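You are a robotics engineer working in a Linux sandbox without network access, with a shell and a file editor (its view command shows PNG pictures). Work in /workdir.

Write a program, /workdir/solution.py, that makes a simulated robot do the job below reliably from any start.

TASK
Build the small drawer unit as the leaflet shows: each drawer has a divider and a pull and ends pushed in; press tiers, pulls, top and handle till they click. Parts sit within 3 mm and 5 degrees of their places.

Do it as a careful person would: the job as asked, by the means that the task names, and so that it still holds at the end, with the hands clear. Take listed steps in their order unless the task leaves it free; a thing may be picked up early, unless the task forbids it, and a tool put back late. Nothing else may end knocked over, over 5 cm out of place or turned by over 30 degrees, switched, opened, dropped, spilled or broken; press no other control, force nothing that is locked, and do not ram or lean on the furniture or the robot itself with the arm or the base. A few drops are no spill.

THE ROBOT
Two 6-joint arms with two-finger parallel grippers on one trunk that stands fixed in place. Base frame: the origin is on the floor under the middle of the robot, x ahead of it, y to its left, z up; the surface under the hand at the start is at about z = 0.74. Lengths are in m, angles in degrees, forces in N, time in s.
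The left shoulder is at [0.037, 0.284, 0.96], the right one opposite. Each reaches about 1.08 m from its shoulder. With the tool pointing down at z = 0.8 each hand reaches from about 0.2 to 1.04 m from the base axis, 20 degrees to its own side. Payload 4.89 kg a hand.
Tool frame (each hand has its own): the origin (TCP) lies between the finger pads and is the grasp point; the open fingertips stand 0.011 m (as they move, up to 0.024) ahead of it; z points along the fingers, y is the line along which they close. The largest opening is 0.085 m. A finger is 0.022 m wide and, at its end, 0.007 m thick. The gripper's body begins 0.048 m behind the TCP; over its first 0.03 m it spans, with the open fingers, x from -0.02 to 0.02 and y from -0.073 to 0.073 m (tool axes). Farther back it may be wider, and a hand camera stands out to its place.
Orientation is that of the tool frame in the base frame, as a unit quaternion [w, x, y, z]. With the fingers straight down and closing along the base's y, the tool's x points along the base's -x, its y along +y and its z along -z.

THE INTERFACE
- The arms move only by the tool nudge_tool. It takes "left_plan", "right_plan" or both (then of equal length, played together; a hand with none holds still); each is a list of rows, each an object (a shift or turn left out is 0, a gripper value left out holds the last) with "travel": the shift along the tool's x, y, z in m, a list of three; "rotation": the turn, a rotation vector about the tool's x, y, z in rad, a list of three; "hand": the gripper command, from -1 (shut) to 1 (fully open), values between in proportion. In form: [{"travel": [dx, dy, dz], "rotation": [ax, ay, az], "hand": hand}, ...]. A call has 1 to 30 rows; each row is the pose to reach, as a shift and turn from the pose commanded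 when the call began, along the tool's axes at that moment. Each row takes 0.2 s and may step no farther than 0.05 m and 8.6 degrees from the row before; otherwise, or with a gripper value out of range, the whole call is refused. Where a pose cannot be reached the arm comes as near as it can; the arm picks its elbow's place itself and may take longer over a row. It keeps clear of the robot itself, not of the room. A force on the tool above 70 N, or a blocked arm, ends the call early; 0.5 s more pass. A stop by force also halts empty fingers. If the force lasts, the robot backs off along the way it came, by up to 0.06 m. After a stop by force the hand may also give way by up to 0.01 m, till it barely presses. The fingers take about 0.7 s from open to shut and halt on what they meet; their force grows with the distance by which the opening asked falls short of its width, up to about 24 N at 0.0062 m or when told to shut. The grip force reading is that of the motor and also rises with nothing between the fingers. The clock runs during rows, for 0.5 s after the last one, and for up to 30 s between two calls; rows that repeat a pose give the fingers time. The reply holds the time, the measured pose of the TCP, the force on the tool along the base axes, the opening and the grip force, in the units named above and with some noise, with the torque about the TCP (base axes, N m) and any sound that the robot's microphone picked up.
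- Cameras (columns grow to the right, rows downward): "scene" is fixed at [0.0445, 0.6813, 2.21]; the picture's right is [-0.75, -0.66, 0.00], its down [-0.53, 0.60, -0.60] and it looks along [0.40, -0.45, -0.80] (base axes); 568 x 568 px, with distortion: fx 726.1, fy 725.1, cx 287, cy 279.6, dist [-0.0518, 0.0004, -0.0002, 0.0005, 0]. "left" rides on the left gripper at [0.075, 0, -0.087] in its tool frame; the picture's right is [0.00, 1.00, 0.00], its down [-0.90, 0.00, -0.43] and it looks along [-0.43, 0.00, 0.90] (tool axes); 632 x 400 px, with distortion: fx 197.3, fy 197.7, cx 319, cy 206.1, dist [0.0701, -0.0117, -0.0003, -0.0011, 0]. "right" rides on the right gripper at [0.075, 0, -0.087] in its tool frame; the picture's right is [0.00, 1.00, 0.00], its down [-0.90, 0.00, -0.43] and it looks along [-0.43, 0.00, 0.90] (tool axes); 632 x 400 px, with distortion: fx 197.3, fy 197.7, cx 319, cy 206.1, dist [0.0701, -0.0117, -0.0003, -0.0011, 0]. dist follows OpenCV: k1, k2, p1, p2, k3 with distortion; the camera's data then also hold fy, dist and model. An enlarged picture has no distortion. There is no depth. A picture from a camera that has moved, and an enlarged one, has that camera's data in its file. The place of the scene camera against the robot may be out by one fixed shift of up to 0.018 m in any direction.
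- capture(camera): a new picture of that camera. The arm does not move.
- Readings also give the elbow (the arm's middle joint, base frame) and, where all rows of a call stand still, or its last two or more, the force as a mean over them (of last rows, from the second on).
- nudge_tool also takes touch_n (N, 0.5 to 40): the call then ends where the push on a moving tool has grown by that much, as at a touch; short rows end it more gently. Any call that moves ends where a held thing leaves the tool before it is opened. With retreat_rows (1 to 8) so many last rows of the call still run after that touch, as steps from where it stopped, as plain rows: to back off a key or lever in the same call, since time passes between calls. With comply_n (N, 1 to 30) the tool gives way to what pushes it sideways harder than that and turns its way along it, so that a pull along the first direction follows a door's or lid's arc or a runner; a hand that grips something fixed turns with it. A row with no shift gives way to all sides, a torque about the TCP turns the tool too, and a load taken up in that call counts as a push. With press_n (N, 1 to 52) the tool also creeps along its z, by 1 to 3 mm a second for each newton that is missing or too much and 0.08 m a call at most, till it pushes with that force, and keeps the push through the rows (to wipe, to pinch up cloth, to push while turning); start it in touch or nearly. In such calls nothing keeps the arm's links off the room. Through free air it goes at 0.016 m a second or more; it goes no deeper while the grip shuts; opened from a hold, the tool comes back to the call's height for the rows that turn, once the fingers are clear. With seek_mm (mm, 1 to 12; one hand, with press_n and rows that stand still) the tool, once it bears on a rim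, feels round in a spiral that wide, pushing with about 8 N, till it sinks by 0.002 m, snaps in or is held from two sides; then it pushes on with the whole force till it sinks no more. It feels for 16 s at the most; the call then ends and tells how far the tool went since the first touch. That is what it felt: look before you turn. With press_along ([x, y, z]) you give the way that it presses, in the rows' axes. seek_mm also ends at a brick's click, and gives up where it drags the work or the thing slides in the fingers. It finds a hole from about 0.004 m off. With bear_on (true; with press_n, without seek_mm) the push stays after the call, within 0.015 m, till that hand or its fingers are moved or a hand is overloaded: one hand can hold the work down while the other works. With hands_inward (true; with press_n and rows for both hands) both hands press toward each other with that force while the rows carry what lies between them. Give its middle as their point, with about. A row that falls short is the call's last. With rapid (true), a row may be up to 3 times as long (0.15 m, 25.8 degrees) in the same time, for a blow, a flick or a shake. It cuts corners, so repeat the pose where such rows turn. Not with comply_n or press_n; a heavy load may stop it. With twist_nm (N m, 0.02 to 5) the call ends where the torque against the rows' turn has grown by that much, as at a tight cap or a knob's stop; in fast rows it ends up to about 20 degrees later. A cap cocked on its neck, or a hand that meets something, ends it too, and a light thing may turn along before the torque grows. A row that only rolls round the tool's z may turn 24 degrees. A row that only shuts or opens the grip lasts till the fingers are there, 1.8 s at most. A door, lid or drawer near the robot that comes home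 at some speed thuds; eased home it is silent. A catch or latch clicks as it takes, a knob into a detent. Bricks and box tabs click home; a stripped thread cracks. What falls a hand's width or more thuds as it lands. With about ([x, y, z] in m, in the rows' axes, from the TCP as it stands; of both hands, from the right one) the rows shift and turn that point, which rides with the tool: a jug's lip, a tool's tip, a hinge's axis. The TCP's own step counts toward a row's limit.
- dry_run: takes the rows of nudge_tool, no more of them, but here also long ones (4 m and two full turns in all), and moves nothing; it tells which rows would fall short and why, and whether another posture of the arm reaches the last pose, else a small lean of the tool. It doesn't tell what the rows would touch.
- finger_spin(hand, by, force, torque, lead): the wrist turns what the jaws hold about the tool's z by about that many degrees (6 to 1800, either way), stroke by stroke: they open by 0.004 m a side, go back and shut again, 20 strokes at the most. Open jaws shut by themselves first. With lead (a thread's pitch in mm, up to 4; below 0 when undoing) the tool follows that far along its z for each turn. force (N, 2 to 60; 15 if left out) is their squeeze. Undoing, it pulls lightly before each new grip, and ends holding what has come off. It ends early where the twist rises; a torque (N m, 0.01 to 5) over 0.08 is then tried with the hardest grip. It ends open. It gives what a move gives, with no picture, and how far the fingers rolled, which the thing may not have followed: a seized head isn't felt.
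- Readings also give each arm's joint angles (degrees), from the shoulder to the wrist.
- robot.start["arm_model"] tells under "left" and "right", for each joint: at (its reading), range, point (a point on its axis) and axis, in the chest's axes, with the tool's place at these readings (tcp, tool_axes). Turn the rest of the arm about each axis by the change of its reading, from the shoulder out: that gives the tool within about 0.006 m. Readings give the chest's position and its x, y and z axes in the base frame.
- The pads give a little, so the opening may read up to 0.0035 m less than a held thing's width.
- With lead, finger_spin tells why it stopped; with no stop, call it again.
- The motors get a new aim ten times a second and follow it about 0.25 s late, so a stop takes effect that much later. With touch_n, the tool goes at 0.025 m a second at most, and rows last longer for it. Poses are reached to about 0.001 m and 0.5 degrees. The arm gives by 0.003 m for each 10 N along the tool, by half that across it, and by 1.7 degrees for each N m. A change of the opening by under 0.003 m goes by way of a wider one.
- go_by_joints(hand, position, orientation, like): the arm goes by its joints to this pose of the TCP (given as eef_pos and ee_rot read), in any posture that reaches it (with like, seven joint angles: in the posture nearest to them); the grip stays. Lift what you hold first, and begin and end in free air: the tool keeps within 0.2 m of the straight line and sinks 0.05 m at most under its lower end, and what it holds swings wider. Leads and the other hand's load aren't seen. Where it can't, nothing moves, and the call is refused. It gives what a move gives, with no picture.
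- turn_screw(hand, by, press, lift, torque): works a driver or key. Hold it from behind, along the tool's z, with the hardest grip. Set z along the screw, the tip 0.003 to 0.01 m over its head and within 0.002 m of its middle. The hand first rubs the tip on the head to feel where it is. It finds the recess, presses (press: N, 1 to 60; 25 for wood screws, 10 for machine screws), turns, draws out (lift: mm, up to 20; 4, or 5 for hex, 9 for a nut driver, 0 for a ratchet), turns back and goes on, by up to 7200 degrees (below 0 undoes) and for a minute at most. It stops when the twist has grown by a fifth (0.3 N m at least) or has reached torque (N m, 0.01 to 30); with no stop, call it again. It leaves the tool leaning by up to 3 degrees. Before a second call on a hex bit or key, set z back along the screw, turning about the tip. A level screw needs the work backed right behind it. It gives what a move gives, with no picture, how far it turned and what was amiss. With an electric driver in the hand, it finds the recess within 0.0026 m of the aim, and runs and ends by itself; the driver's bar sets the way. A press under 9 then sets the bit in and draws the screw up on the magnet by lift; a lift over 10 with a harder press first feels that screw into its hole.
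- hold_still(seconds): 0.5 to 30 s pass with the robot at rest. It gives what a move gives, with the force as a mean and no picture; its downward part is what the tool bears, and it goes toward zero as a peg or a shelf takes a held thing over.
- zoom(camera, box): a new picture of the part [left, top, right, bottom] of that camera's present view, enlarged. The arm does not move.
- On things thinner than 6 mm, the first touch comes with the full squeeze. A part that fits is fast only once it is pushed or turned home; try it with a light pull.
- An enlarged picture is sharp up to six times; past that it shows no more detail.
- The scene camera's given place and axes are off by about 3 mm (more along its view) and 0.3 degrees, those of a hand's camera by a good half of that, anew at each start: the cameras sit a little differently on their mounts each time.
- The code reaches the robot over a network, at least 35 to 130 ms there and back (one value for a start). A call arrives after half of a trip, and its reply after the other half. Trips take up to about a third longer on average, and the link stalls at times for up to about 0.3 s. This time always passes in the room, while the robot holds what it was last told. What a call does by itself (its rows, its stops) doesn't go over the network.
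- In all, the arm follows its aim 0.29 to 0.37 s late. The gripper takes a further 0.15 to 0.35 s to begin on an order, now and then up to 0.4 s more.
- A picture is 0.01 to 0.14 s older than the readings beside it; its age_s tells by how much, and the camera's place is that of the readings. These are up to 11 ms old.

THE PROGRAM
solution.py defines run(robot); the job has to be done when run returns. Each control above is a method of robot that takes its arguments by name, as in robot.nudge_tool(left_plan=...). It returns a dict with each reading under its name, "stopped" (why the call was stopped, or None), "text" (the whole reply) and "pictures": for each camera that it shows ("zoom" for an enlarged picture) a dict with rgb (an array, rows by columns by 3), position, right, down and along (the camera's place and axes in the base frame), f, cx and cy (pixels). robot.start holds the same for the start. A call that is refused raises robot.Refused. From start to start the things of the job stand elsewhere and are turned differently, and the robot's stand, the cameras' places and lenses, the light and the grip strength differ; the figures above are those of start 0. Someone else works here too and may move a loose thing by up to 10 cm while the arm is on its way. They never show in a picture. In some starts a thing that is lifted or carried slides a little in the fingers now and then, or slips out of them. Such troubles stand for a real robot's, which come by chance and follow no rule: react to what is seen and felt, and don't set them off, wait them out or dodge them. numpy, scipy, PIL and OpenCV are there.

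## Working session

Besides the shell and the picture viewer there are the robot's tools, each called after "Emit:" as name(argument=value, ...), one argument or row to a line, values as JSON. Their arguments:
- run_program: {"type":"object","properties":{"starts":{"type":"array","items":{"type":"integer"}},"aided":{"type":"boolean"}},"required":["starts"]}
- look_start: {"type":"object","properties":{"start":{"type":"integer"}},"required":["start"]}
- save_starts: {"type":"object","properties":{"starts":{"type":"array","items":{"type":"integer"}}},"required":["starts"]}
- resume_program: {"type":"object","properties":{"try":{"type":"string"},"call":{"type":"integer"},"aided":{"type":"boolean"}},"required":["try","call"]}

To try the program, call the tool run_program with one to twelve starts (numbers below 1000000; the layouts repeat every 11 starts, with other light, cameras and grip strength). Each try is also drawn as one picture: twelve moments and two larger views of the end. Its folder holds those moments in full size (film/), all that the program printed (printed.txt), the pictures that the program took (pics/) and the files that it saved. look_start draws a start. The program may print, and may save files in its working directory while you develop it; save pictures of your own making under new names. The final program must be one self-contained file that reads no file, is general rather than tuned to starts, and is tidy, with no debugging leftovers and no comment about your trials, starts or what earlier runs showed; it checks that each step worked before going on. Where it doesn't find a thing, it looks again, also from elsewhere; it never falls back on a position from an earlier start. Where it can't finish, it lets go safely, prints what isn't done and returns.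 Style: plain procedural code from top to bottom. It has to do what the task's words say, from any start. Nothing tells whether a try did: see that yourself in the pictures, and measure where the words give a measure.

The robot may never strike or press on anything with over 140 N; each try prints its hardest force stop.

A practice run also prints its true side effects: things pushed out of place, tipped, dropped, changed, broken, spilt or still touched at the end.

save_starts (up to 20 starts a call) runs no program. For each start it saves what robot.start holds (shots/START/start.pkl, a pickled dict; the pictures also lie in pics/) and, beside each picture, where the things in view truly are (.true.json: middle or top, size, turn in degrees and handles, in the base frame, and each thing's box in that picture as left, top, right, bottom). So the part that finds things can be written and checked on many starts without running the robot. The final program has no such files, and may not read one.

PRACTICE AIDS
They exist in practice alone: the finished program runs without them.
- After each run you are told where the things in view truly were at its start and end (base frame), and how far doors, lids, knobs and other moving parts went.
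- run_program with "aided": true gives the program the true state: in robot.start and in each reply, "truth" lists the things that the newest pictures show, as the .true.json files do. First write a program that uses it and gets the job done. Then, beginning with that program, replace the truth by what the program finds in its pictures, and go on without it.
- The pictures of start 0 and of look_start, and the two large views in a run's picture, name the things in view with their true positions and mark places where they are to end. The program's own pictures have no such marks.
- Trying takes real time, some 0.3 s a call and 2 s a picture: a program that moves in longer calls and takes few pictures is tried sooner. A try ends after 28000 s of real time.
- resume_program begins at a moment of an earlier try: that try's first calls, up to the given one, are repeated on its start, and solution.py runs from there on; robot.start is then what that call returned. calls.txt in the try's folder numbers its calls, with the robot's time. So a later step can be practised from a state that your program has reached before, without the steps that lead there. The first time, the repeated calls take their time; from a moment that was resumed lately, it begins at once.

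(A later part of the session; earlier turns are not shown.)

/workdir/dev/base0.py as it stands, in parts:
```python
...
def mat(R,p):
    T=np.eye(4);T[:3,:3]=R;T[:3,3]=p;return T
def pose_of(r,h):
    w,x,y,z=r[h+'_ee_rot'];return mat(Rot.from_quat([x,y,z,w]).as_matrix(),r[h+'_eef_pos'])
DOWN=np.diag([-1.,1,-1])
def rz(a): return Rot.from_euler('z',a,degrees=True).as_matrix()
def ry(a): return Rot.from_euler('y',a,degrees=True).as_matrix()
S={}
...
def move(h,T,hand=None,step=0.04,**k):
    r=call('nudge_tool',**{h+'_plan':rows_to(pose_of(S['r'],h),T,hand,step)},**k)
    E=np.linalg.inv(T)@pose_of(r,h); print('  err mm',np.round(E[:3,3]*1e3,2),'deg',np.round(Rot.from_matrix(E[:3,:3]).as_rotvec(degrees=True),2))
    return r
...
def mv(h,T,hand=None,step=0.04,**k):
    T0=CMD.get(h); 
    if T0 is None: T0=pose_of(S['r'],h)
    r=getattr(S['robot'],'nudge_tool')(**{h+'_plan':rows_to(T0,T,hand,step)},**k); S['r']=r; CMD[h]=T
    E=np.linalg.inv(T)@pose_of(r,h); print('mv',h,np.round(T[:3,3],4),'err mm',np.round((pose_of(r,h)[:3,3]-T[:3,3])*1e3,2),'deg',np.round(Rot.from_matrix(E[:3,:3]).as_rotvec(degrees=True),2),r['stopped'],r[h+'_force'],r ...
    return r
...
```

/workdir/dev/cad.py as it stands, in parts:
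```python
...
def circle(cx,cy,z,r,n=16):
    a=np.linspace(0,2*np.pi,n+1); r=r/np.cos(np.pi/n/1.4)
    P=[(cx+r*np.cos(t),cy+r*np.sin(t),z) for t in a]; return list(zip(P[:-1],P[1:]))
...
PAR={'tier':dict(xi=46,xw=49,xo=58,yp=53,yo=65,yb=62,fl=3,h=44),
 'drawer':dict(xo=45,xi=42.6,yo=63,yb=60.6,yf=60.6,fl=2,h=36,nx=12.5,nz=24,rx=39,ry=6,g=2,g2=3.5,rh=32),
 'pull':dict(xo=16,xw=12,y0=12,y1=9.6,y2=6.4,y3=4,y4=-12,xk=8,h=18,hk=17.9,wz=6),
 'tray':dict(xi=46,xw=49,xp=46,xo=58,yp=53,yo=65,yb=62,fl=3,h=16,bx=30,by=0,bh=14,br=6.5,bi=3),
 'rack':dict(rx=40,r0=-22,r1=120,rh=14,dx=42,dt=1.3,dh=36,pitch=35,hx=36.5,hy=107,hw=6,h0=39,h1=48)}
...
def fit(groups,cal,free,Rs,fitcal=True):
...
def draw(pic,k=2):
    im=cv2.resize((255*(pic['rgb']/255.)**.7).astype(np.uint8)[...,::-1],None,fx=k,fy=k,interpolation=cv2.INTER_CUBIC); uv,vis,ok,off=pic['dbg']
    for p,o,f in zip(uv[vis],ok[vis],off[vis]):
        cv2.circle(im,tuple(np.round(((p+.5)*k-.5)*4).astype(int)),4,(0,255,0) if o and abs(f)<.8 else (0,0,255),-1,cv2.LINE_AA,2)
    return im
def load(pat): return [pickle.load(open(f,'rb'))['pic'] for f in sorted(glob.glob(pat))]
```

View /workdir/tmp/a.png

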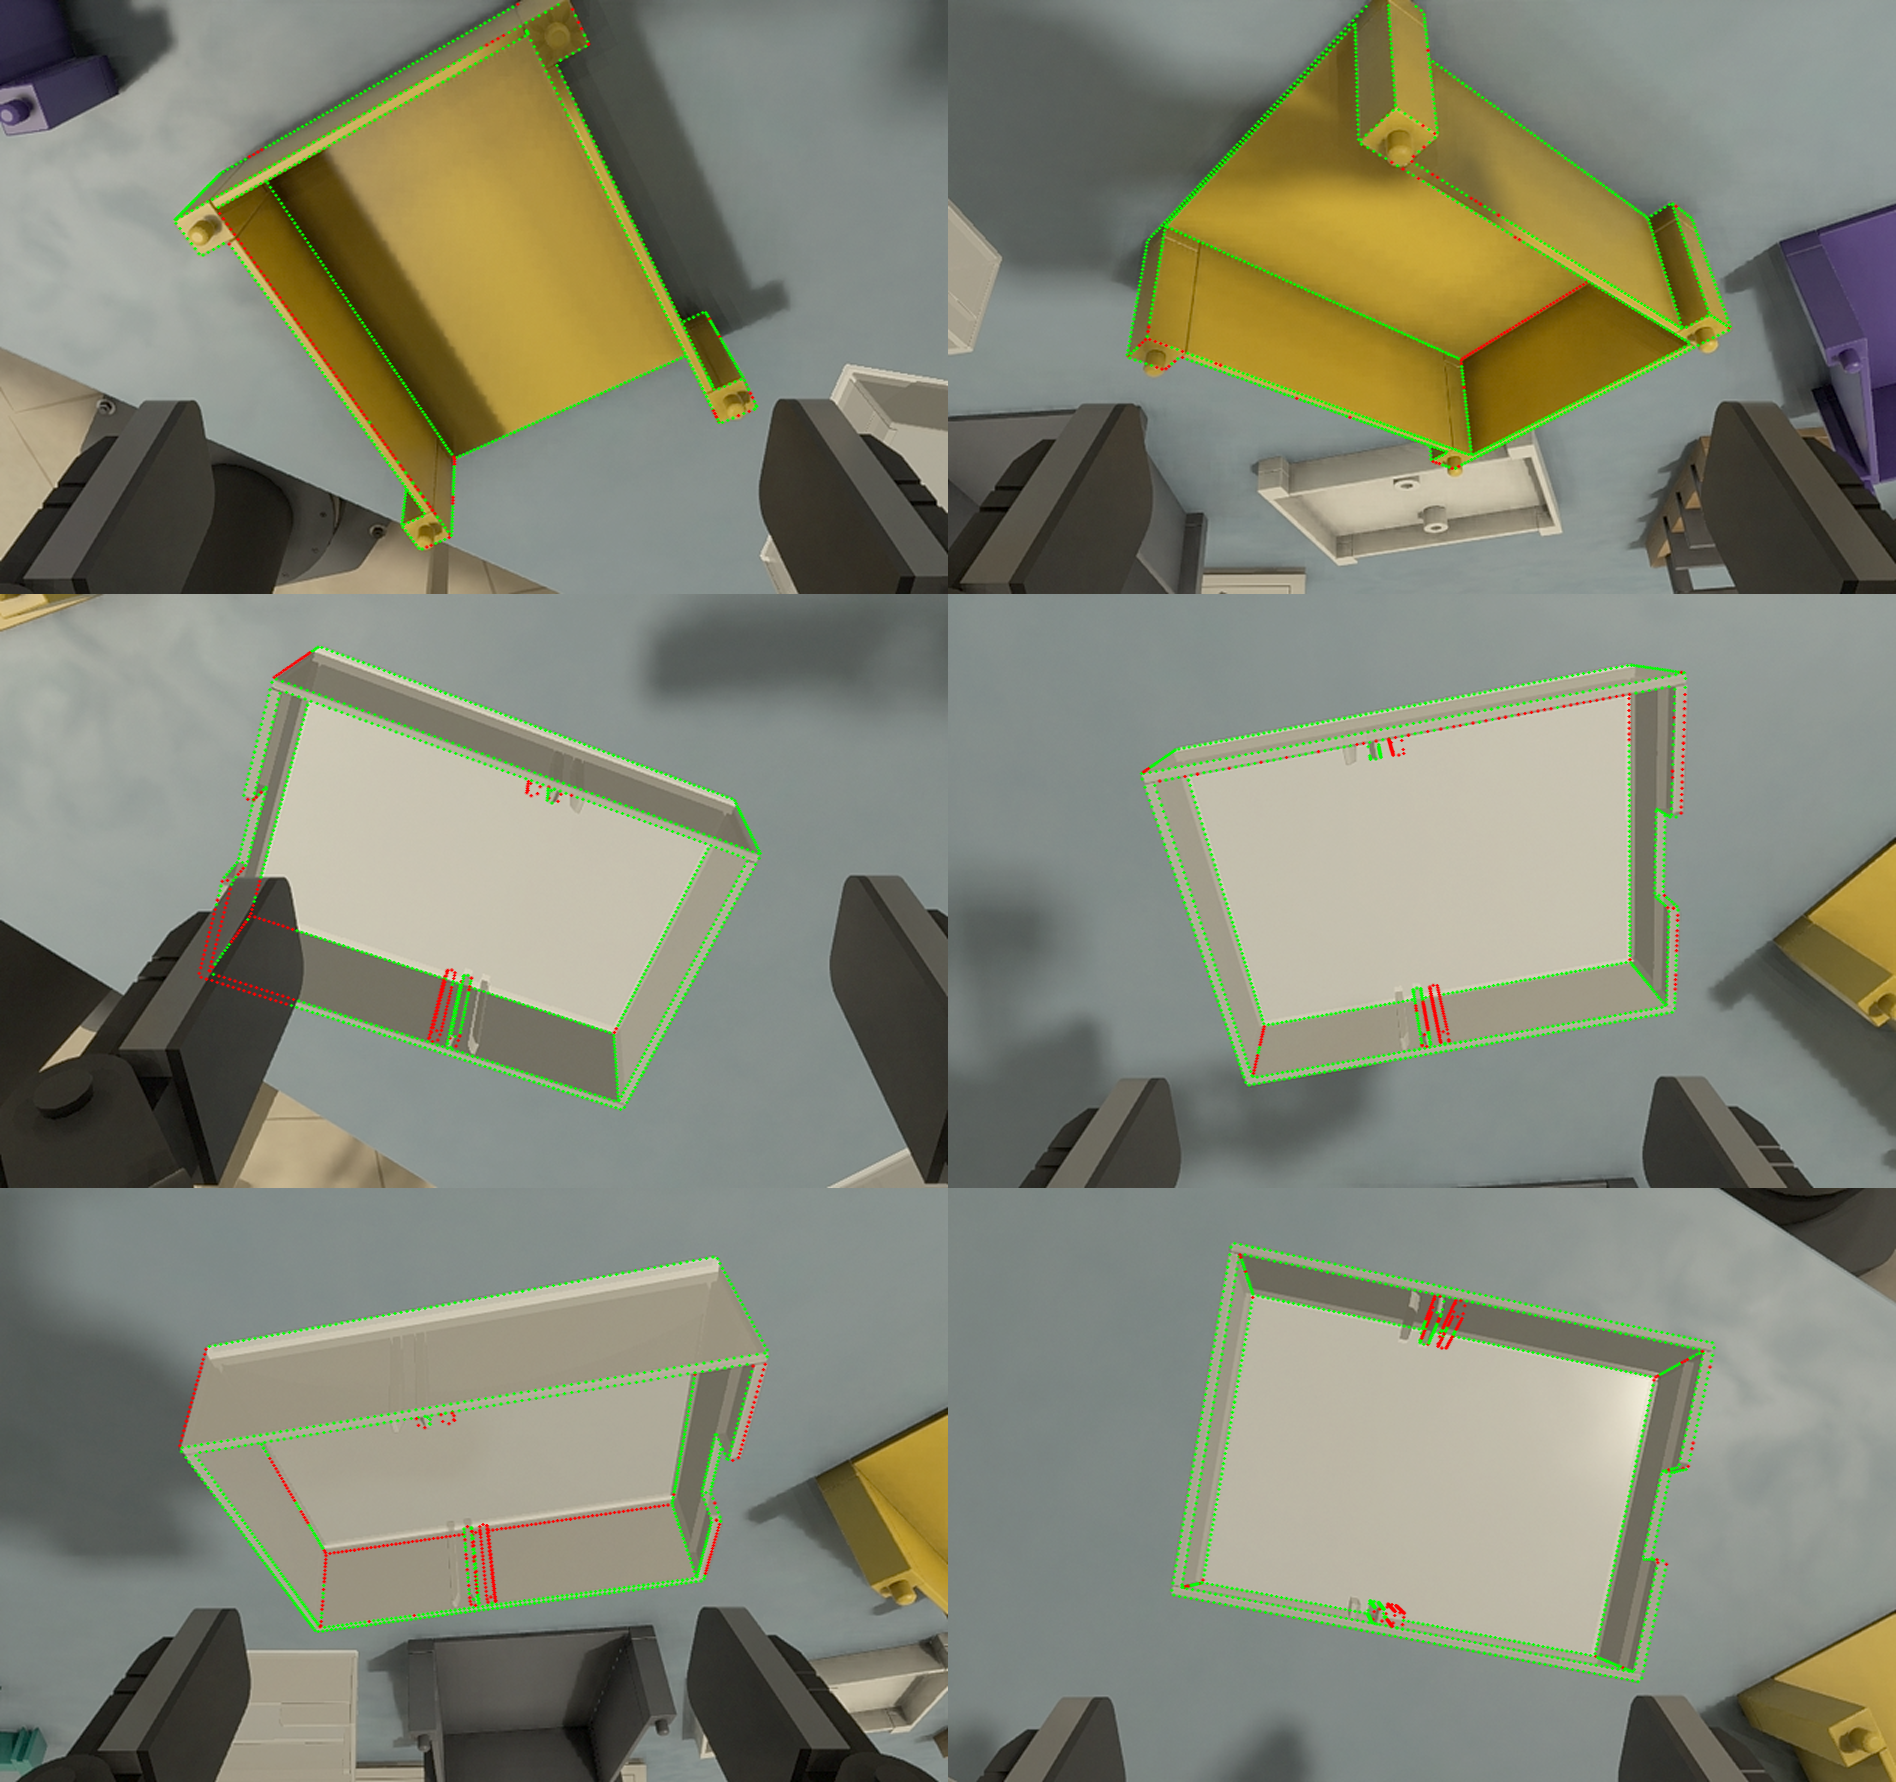

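View /workdir/tmp/b.png

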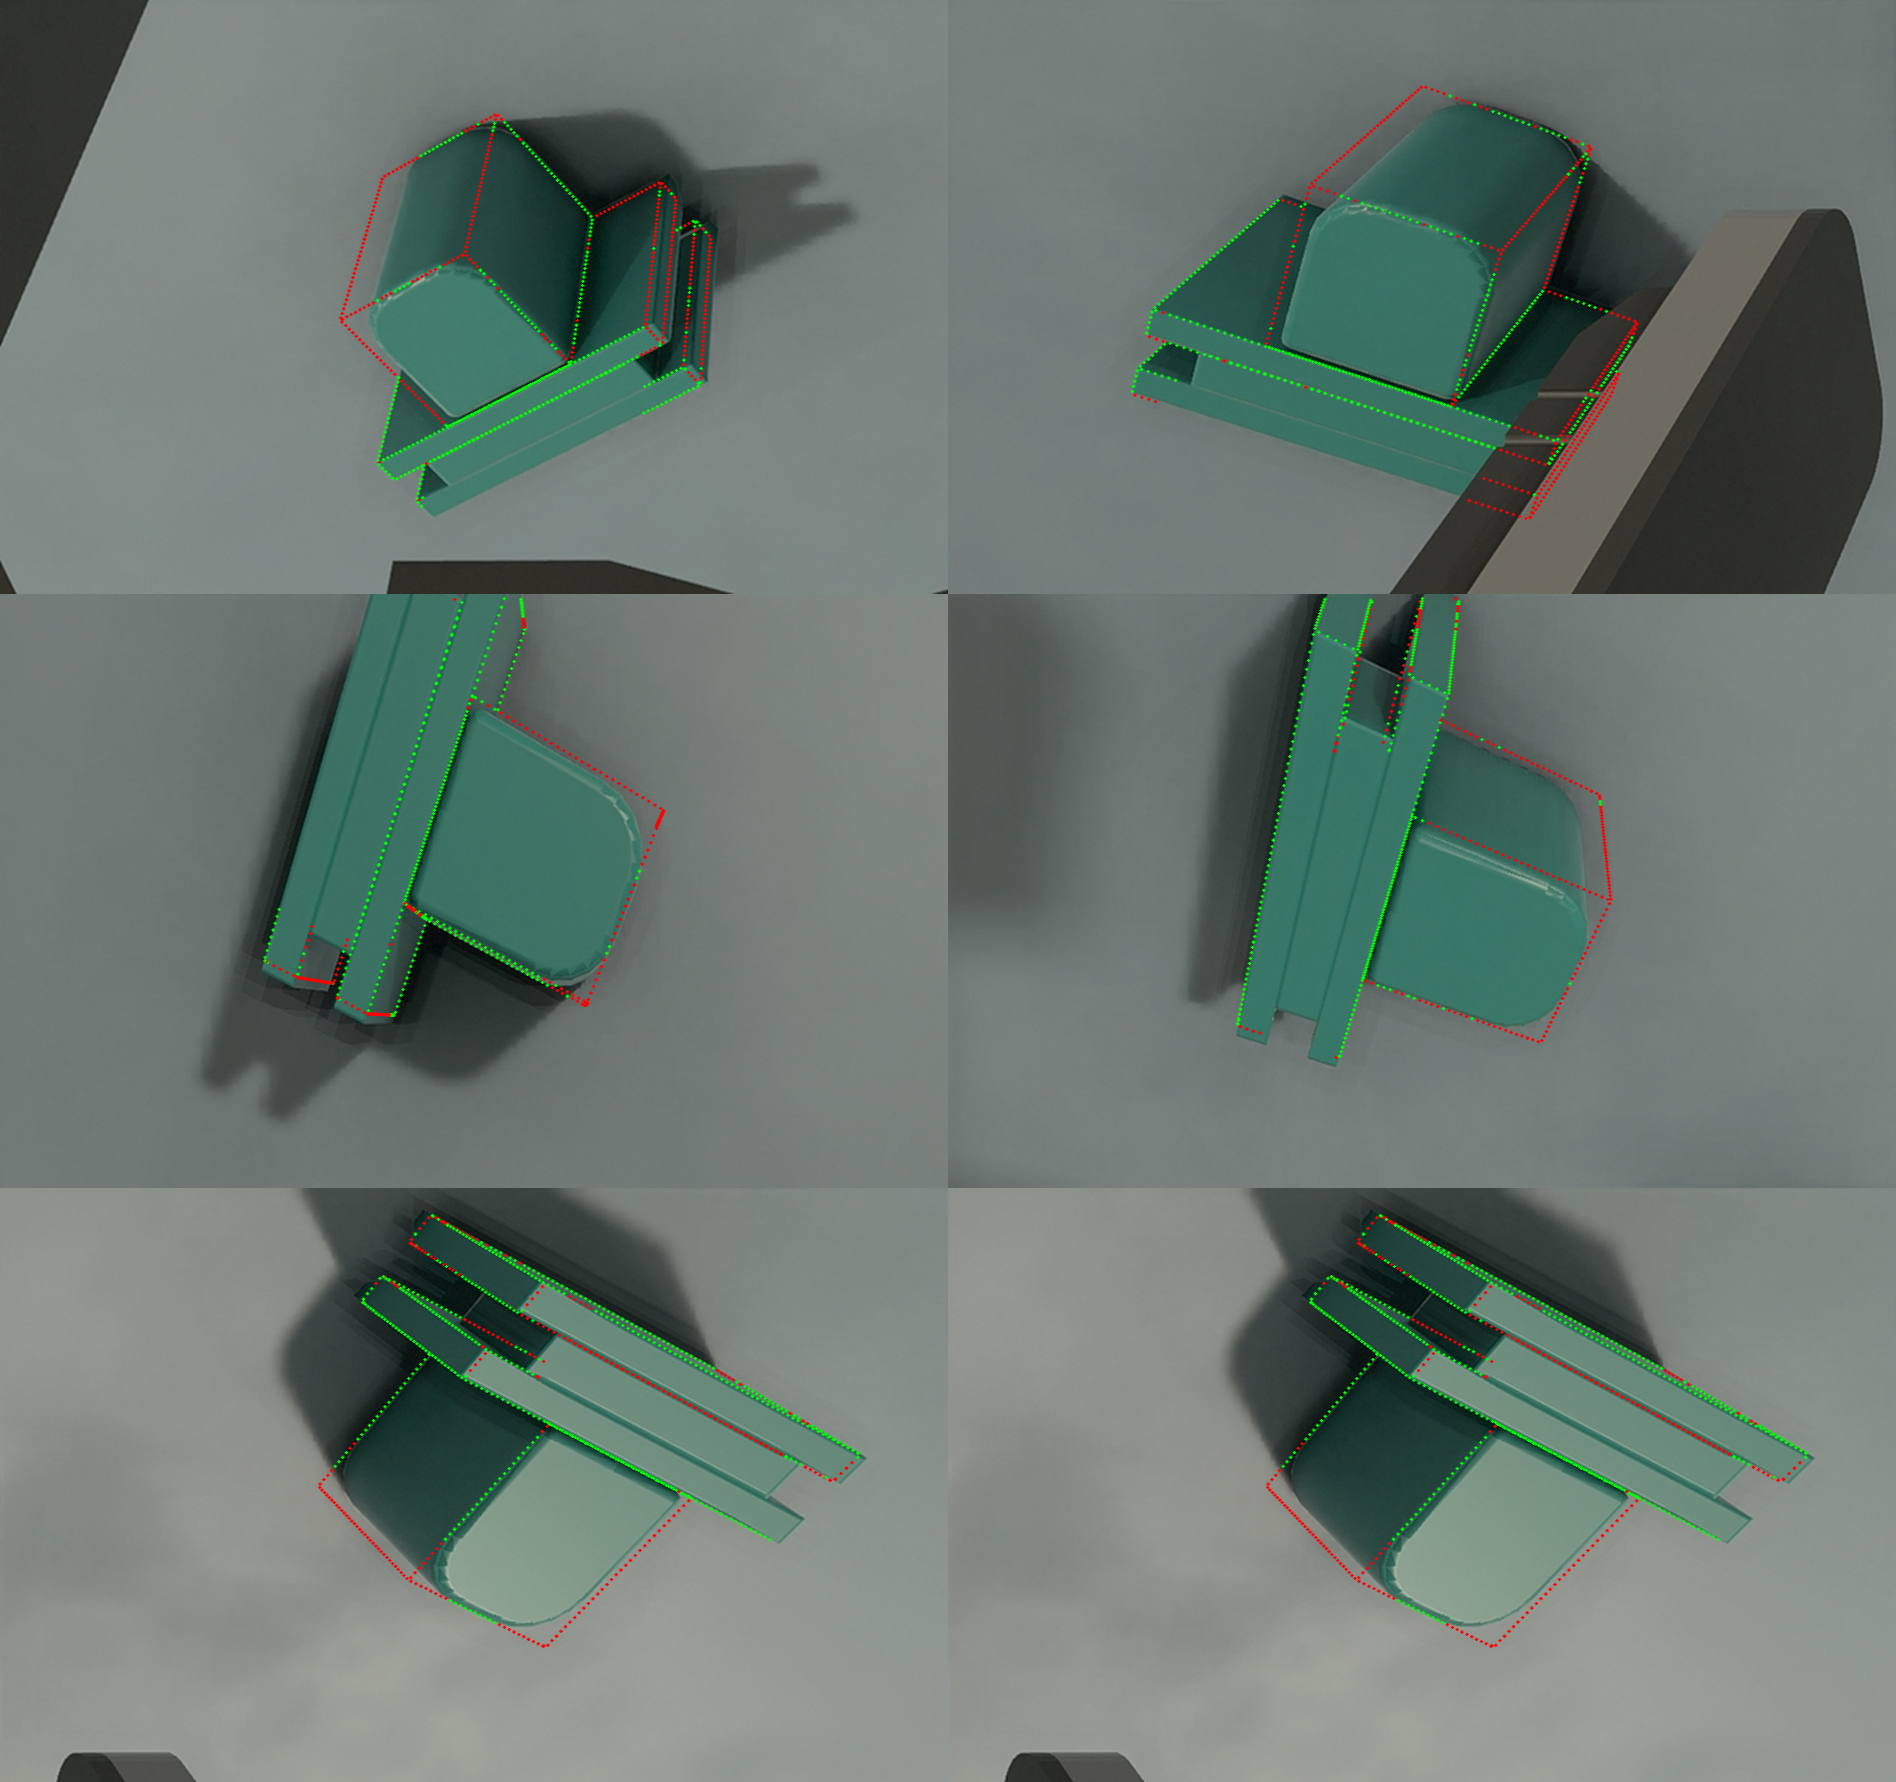

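```bash
cd /workdir/dev; cat > fit2.py <<'EOF'
from cad import *
D='/workdir/runs/004_start1/'
PAR['drawer'].update(ry=12.2,g=1.9,g2=3.5,rx=38.7,fl=3,nz=25.5,rh=34)
G=[dict(kind='tier',pose=np.array([711.4,24.8,-31.7]),pics=load(D+'tier*.pkl')),dict(kind='drawer',pose=np.array([719.2,-180.4,-160.6]),pics=load(D+'drawer*.pkl')),
dict(kind='pull',pose=np.array([864,-435.7,164.6]),pics=load(D+'pull*.pkl'))]
PAR['pull'].update(xo=15.8,xw=11.8,y1=9.4,y2=6.1,y3=3.6,xk=6.8,h=17.5,hk=17.5,wz=7.5)
cal=np.array([-1.7,2.6,-1,-.05,-.05,.3])
cal=fit(G,cal,{'tier':['xi','xw','yp','yb','fl','h'],'drawer':['h','xi','yb','yf','nx','nz','rx','ry','g','g2','rh'],'pull':['xo','xw','y1','y2','y3','y4','xk','h','hk']},[4,3,3,2,2,2])
cv2.imwrite('/workdir/tmp/a.png',np.vstack([np.hstack([draw(G[2]['pics'][i],1.2) for i in (0,3)]),np.hstack([draw(G[1]['pics'][i],1.2) for i in (0,2)])]))
G=[dict(kind='tray',pose=np.array([908,62,25.]),pics=load(D+'tray*.pkl')),dict(kind='rack',pose=np.array([855,232,-76.]),pics=load(D+'rack*.pkl')+load(D+'handle*.pkl'))]
cal=fit(G,np.zeros(6),{},[8,6,4,3])
cal=fit(G,cal,{'tray':['xi','xw','yp','yb','fl','h','bx','by','bh','br','bi'],'rack':['rx','r0','r1','rh','dx','dt','dh','pitch','hx','hy','hw','h1']},[8,8,6,6,4,4,3,2,2])
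cv2.imwrite('/workdir/tmp/b.png',np.vstack([np.hstack([draw(G[0]['pics'][i],1.2) for i in (0,1)]),np.hstack([draw(G[1]['pics'][i],1.2) for i in (0,2)]),np.hstack([draw(G[1]['pics'][i],1.2) for i in (4,5)])]))
EOF
python3 fit2.py | grep -v '^R [468]'
```

```text
R 3 med 0.35 cal [-2.08  2.44 -1.05 -0.07  0.03  0.16] [[711.4, 24.8, -31.55], [719.19, -180.49, -160.44], [864.16, -436.06, 164.71]]
R 3 med 0.351 cal [-2.11  2.4  -1.04 -0.08  0.04  0.14] [[711.4, 24.8, -31.53], [719.19, -180.51, -160.41], [864.18, -436.1, 164.73]]
R 2 med 0.331 cal [-2.14  2.39 -1.06 -0.09  0.04  0.12] [[711.42, 24.8, -31.51], [719.21, -180.53, -160.39], [864.2, -436.14, 164.75]]
R 2 med 0.332 cal [-2.16  2.38 -1.07 -0.1   0.05  0.1 ] [[711.42, 24.79, -31.5], [719.21, -180.55, -160.37], [864.2, -436.16, 164.77]]
R 2 med 0.333 cal [-2.17  2.38 -1.1  -0.1   0.05  0.09] [[711.43, 24.79, -31.49], [719.21, -180.56, -160.36], [864.2, -436.18, 164.77]]
tier {'xi': 46.05, 'xw': 48.99, 'xo': 58.0, 'yp': 53.28, 'yo': 65.0, 'yb': 62.36, 'fl': 2.06, 'h': 43.13}
drawer {'xo': 45.0, 'xi': 42.75, 'yo': 63.0, 'yb': 60.67, 'yf': 60.74, 'fl': 3.0, 'h': 35.36, 'nx': 12.22, 'nz': 25.65, 'rx': 38.7, 'ry': 12.13, 'g': 1.75, 'g2': 4.3, 'rh': 34.3}
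pull {'xo': 15.79, 'xw': 11.92, 'y0': 12.0, 'y1': 9.47, 'y2': 6.07, 'y3': 3.57, 'y4': -12.0, 'xk': 6.76, 'h': 17.76, 'hk': 17.3, 'wz': 7.5}
R 3 med 0.842 cal [ 1.83  0.43  0.25 -0.37 -0.8   0.72] [[908.0, 61.65, 24.41], [855.95, 232.05, -77.27]]
R 3 med 0.26 cal [-1.69  1.63  2.48 -0.19 -0.06  0.15] [[909.08, 60.69, 25.26], [855.82, 230.6, -76.45]]
R 2 med 0.246 cal [-1.68  1.67  2.47 -0.18 -0.06  0.13] [[909.08, 60.69, 25.28], [855.85, 230.58, -76.44]]
R 2 med 0.25 cal [-1.66  1.68  2.47 -0.18 -0.07  0.13] [[909.08, 60.69, 25.28], [855.85, 230.58, -76.44]]
tray {'xi': 45.98, 'xw': 48.96, 'xp': 46.0, 'xo': 58.0, 'yp': 53.0, 'yo': 65.0, 'yb': 61.96, 'fl': 2.42, 'h': 15.26, 'bx': 30.0, 'by': 0.05, 'bh': 12.58, 'br': 6.59, 'bi': 2.78}
rack {'rx': 39.92, 'r0': -20.07, 'r1': 121.02, 'rh': 15.37, 'dx': 41.66, 'dt': 1.43, 'dh': 35.15, 'pitch': 34.96, 'hx': 35.5, 'hy': 106.47, 'hw': 5.15, 'h0': 39.0, 'h1': 46.64}
```

View /workdir/tmp/a.png

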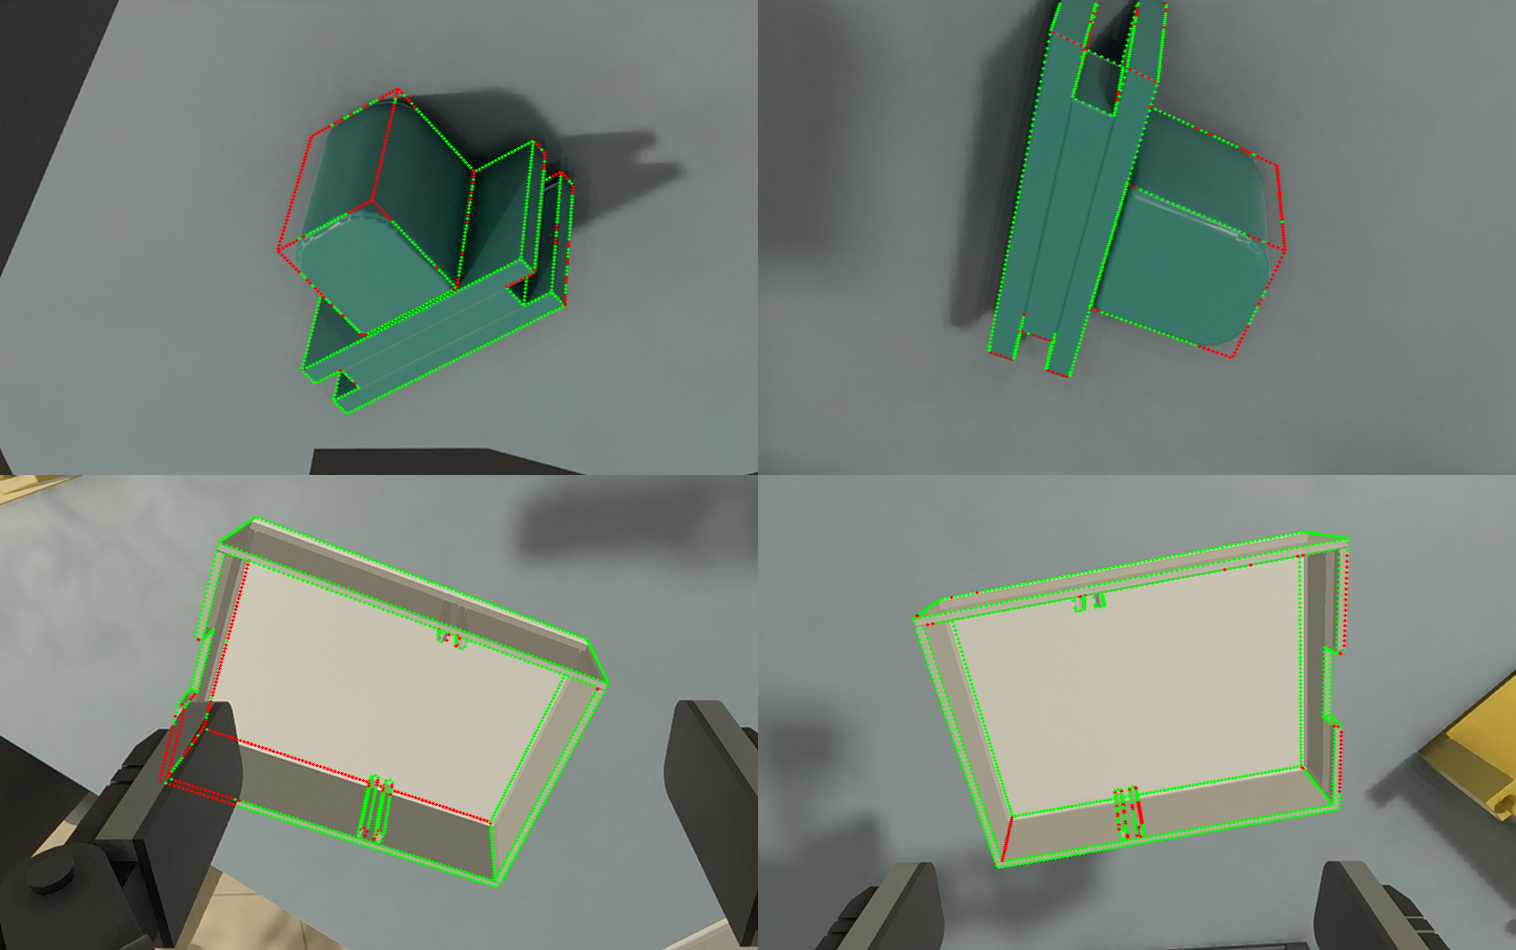

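View /workdir/tmp/b.png

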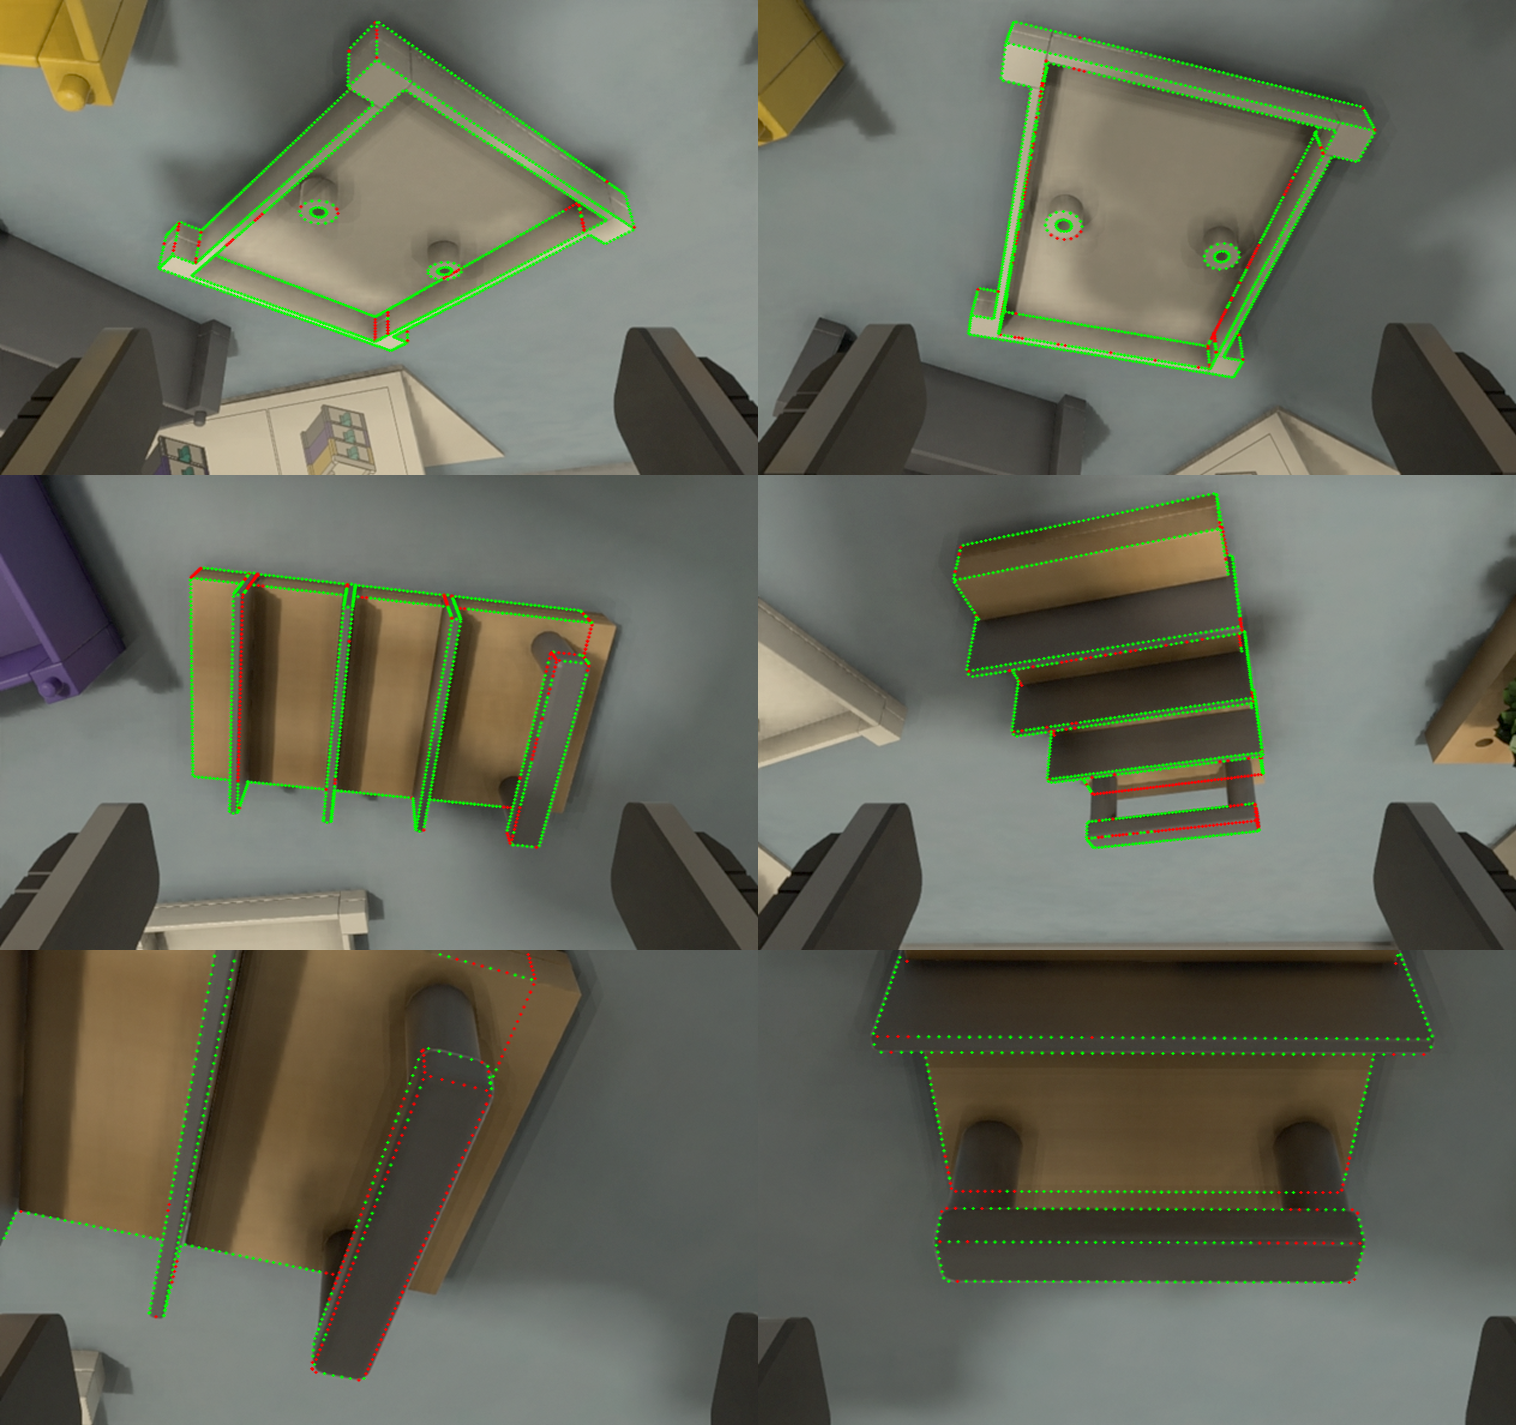

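```bash
cd /workdir; python3 -c "
import json
for i in range(11):
    for c in ['scene']:
        for t in json.load(open(f'shots/{i}/pics/000_{c}.true.json'))['things']:
            if t['tilt'] or t['name']=='carry handle': print(i,t)
"
cat > dev/ortho.py <<'EOF'
import pickle,numpy as np,cv2
def proj(P,p):
    q=(P-p['position'])@np.array([p['right'],p['down'],p['along']]).T
    x=q[...,0]/q[...,2];y=q[...,1]/q[...,2];r2=x*x+y*y;k=p['dist']
    d=1+k[0]*r2+k[1]*r2*r2
    return p['cx']+p['f']*(x*d+2*k[2]*x*y+k[3]*(r2+2*x*x)),p['cy']+p['fy']*(y*d+k[2]*(r2+2*y*y)+2*k[3]*x*y)
out=[]
for i in range(11):
    d=pickle.load(open(f'/workdir/shots/{i}/start.pkl','rb'));p=d['pictures']['scene']
    X,Y=np.meshgrid(np.arange(1.4,0.55,-0.002),np.arange(0.55,-0.7,-0.002),indexing='ij')
    u,v=proj(np.stack([X,Y,X*0+.74],-1),p)
    im=cv2.remap(p['rgb'][...,::-1].copy(),u.astype('f4'),v.astype('f4'),cv2.INTER_LINEAR); im=(255*(im/255)**.7).astype('u1')
    for y0 in(.42,-.42):
        for R,c in((.87,(0,255,0)),(1.0,(0,0,255))): cv2.circle(im,(int((.55-y0)/.002),int((1.4-.06)/.002)),int(R/.002),c,1)
    cv2.putText(im,str(i),(5,25),0,1,(255,255,255),2);out.append(im)
out.append(out[0]*0)
cv2.imwrite('/workdir/tmp/a.png',np.vstack([np.hstack(out[k:k+3]) for k in range(0,12,3)]))
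EOF
python3 dev/ortho.py
```

```text
0 {'name': 'carry handle', 'centre': [0.929, 0.245, 0.767], 'size': [0.073, 0.012, 0.041], 'yaw': -94.0, 'tilt': 0, 'foot_top_z': [0.747, 0.788], 'box': [111, 314, 139, 341]}
1 {'name': 'carry handle', 'centre': [0.959, 0.257, 0.767], 'size': [0.073, 0.012, 0.041], 'yaw': -76.0, 'tilt': 0, 'foot_top_z': [0.747, 0.788], 'box': [98, 359, 137, 412]}
2 {'name': 'carry handle', 'centre': [0.974, 0.246, 0.767], 'size': [0.073, 0.012, 0.041], 'yaw': -83.0, 'tilt': 0, 'foot_top_z': [0.747, 0.788], 'box': [170, 386, 194, 435]}
3 {'name': 'carry handle', 'centre': [0.929, 0.214, 0.767], 'size': [0.073, 0.012, 0.041], 'yaw': -89.0, 'tilt': 0, 'foot_top_z': [0.747, 0.788], 'box': [269, 147, 284, 179]}
4 {'name': 'carry handle', 'centre': [0.981, 0.221, 0.776], 'size': [0.073, 0.012, 0.041], 'yaw': -136.0, 'tilt': 0, 'foot_top_z': [0.756, 0.797], 'box': [362, 168, 385, 196]}
5 {'name': 'carry handle', 'centre': [0.942, 0.22, 0.767], 'size': [0.073, 0.012, 0.041], 'yaw': -109.0, 'tilt': 0, 'foot_top_z': [0.747, 0.788], 'box': [92, 368, 137, 413]}
6 {'name': 'carry handle', 'centre': [0.944, 0.221, 0.767], 'size': [0.073, 0.012, 0.041], 'yaw': -80.0, 'tilt': 0, 'foot_top_z': [0.747, 0.788], 'box': [264, 162, 284, 190]}
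7 {'name': 'carry handle', 'centre': [0.969, 0.225, 0.767], 'size': [0.073, 0.012, 0.041], 'yaw': -75.0, 'tilt': 0, 'foot_top_z': [0.747, 0.788], 'box': [264, 147, 287, 172]}
8 {'name': 'carry handle', 'centre': [0.971, 0.118, 0.767], 'size': [0.073, 0.012, 0.041], 'yaw': -99.0, 'tilt': 0, 'foot_top_z': [0.747, 0.788], 'box': [107, 351, 142, 397]}
9 {'name': 'carry handle', 'centre': [0.924, 0.238, 0.776], 'size': [0.073, 0.012, 0.041], 'yaw': -100.0, 'tilt': 0, 'foot_top_z': [0.756, 0.797], 'box': [238, 158, 249, 189]}
10 {'name': 'carry handle', 'centre': [0.937, 0.203, 0.767], 'size': [0.073, 0.012, 0.041], 'yaw': -95.0, 'tilt': 0, 'foot_top_z': [0.747, 0.788], 'box': [322, 191, 332, 219]}
```

View /workdir/tmp/a.png

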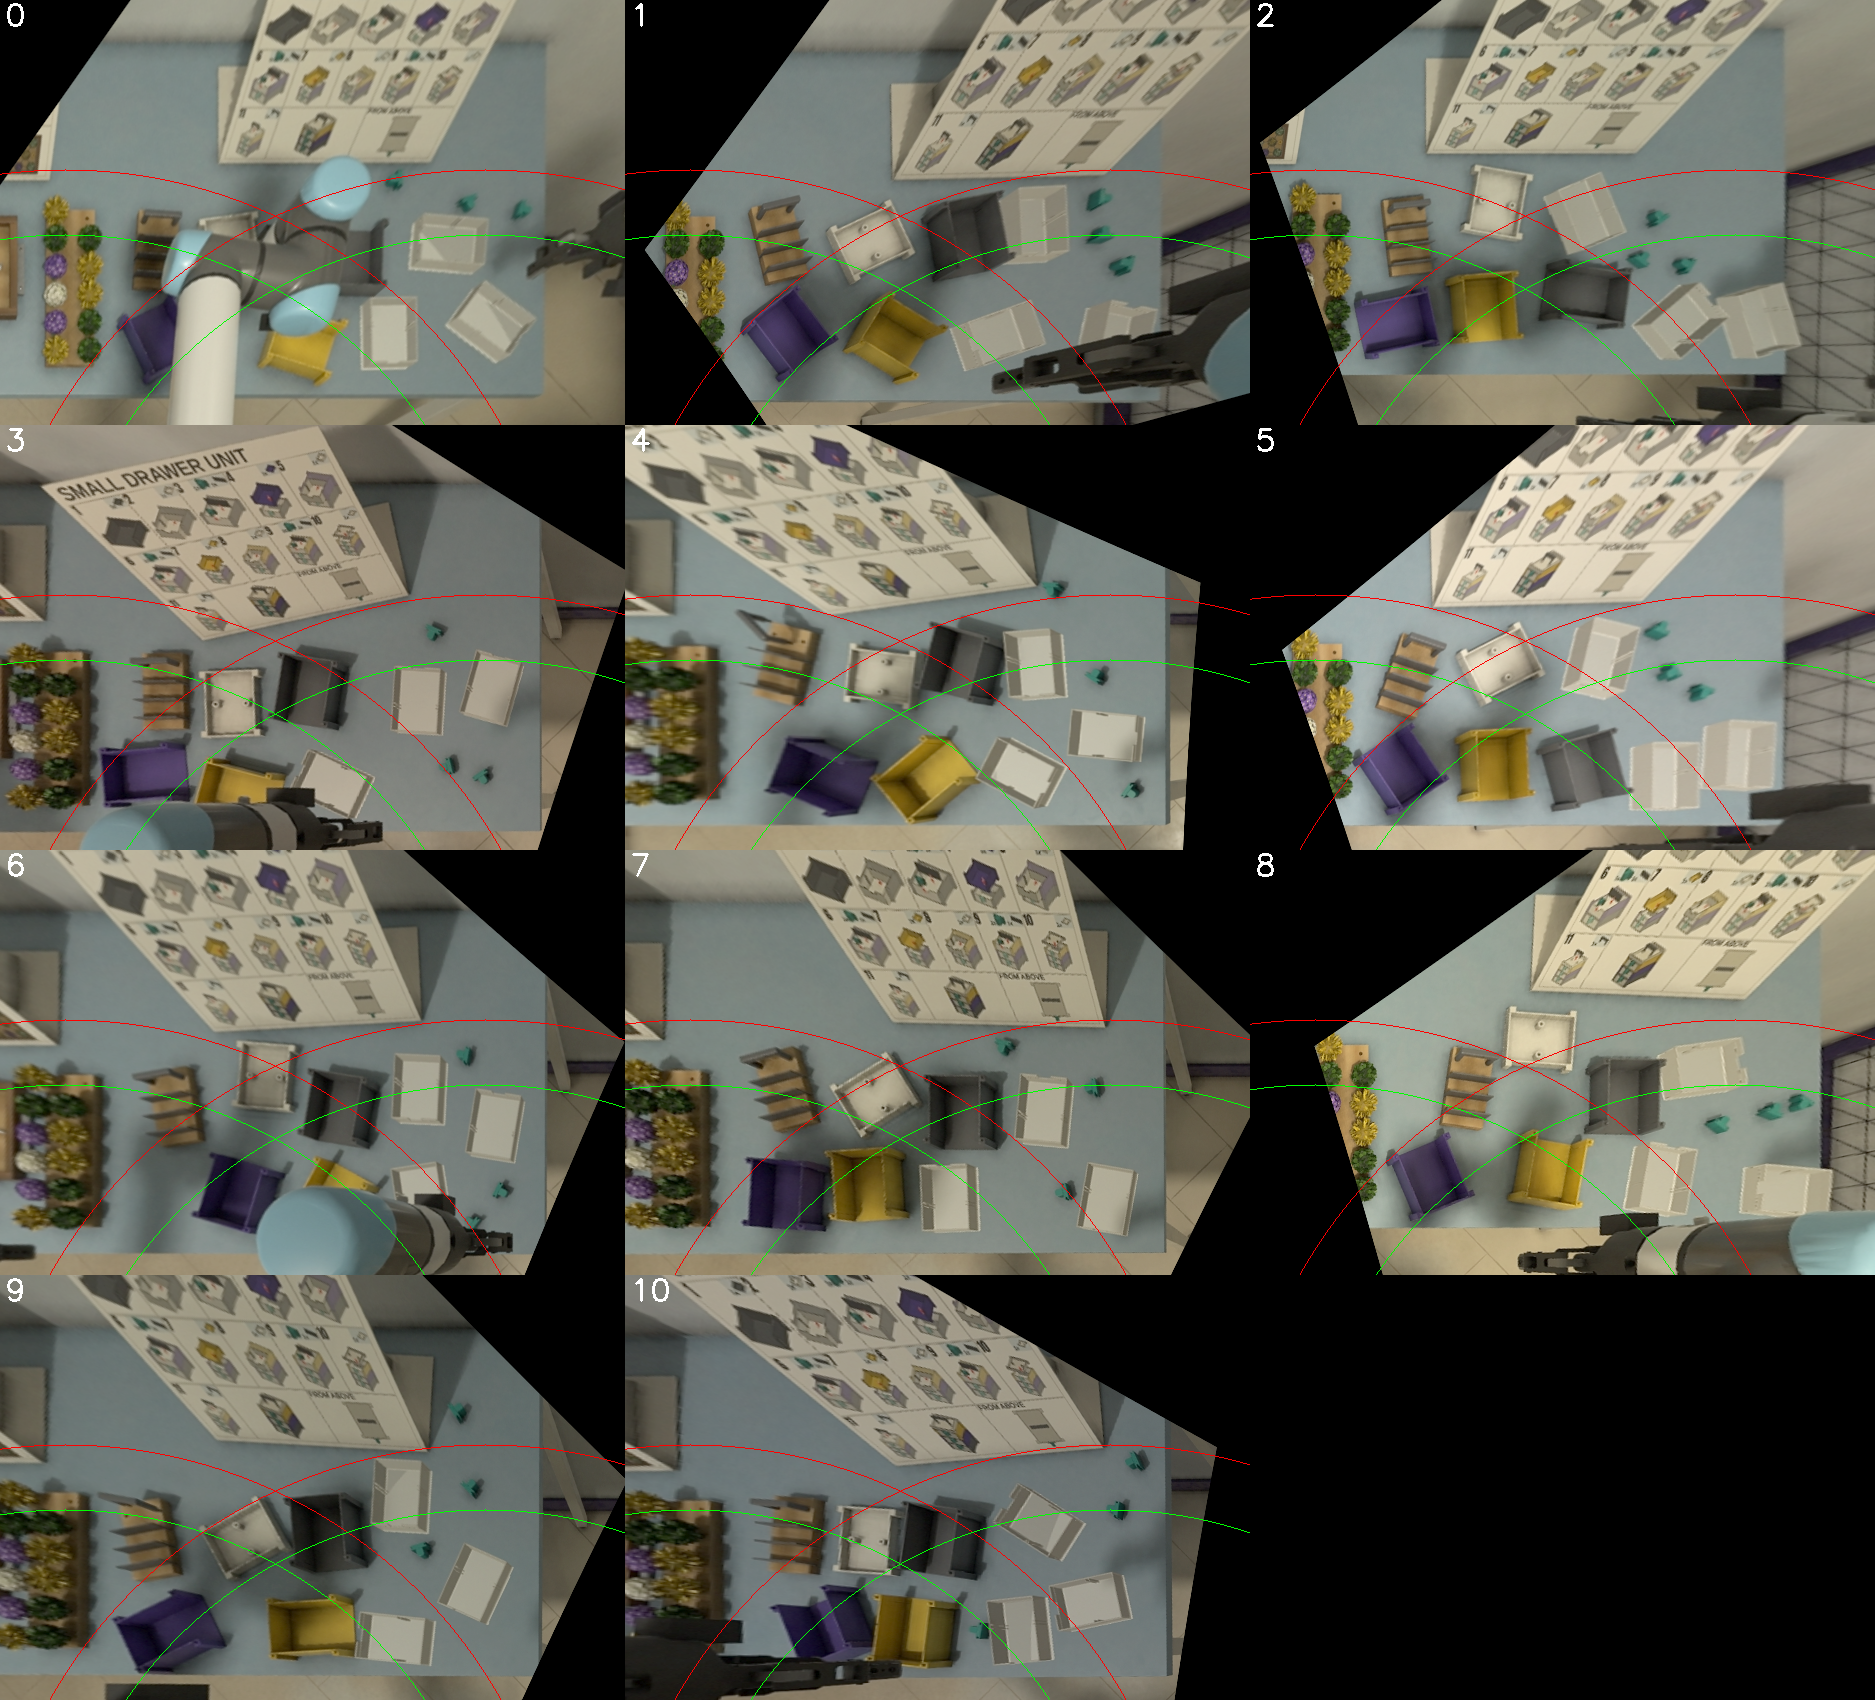

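```bash
cd /workdir; cat dev/base0.py - > solution.py <<'EOF'
def both(TL,TR):
    mv('right',TR); mv('left',TL)
def run(robot):
    S['robot']=robot;S['r']=robot.start
    mv('right',mat(rz(0)@DOWN,[0.7,-0.1,0.93]))
    for i in range(4):
        r=robot.hold_still(seconds=0.5); print(r['right_eef_pos'],r['right_joint angles'])
    mv('left',mat(rz(-90)@ry(-60)@DOWN,[0.7,0.17,0.93]))
    n=0
    for yaw,hs in ((0,(1,)),(90,(1,0,-0.6,-1))):
        for h in hs:
            mv('right',mat(rz(yaw)@DOWN,[0.7,-0.1,0.93]),hand=h)
            r=robot.nudge_tool(right_plan=[{'hand':h}]); S['r']=r
            z=robot.zoom(camera='left',box=[161,70,477,270]); z2=robot.zoom(camera='right',box=[161,170,477,370])
            pickle.dump({'pic':z['pictures']['zoom'],'own':z2['pictures']['zoom'],'T':pose_of(r,'right'),'w':r['right_opening']},open(f'grip{n}.pkl','wb')); n+=1
    mv('left',mat(DOWN,[0.6,0.4,1.0]))
    P=np.array([0.72,-0.0,0.88])
    R=rz(90)@DOWN
    rng=np.random.default_rng(0)
    for k in range(4):
        print('trial',k)
        mv('right',mat(R,P+rng.normal(size=3)*0.03+[0,0,.05]))
        mv('right',mat(R,P),step=[0.04,0.01][k%2])
        r=robot.hold_still(seconds=0.5); print('   hold',np.round((r['right_eef_pos']-P)*1e3,1))
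        r=robot.hold_still(seconds=2); print('   hold',np.round((r['right_eef_pos']-P)*1e3,1))
        for j in range(1,6): mv('right',mat(R,P-[0,0,0.003*j]),step=0.001)
    print('feedback')
    for k in range(3):
        move('right',mat(R,P+rng.normal(size=3)*0.03+[0,0,.05]))
        for j in range(5): move('right',mat(R,P))
EOF
```

```text
(no output)
```

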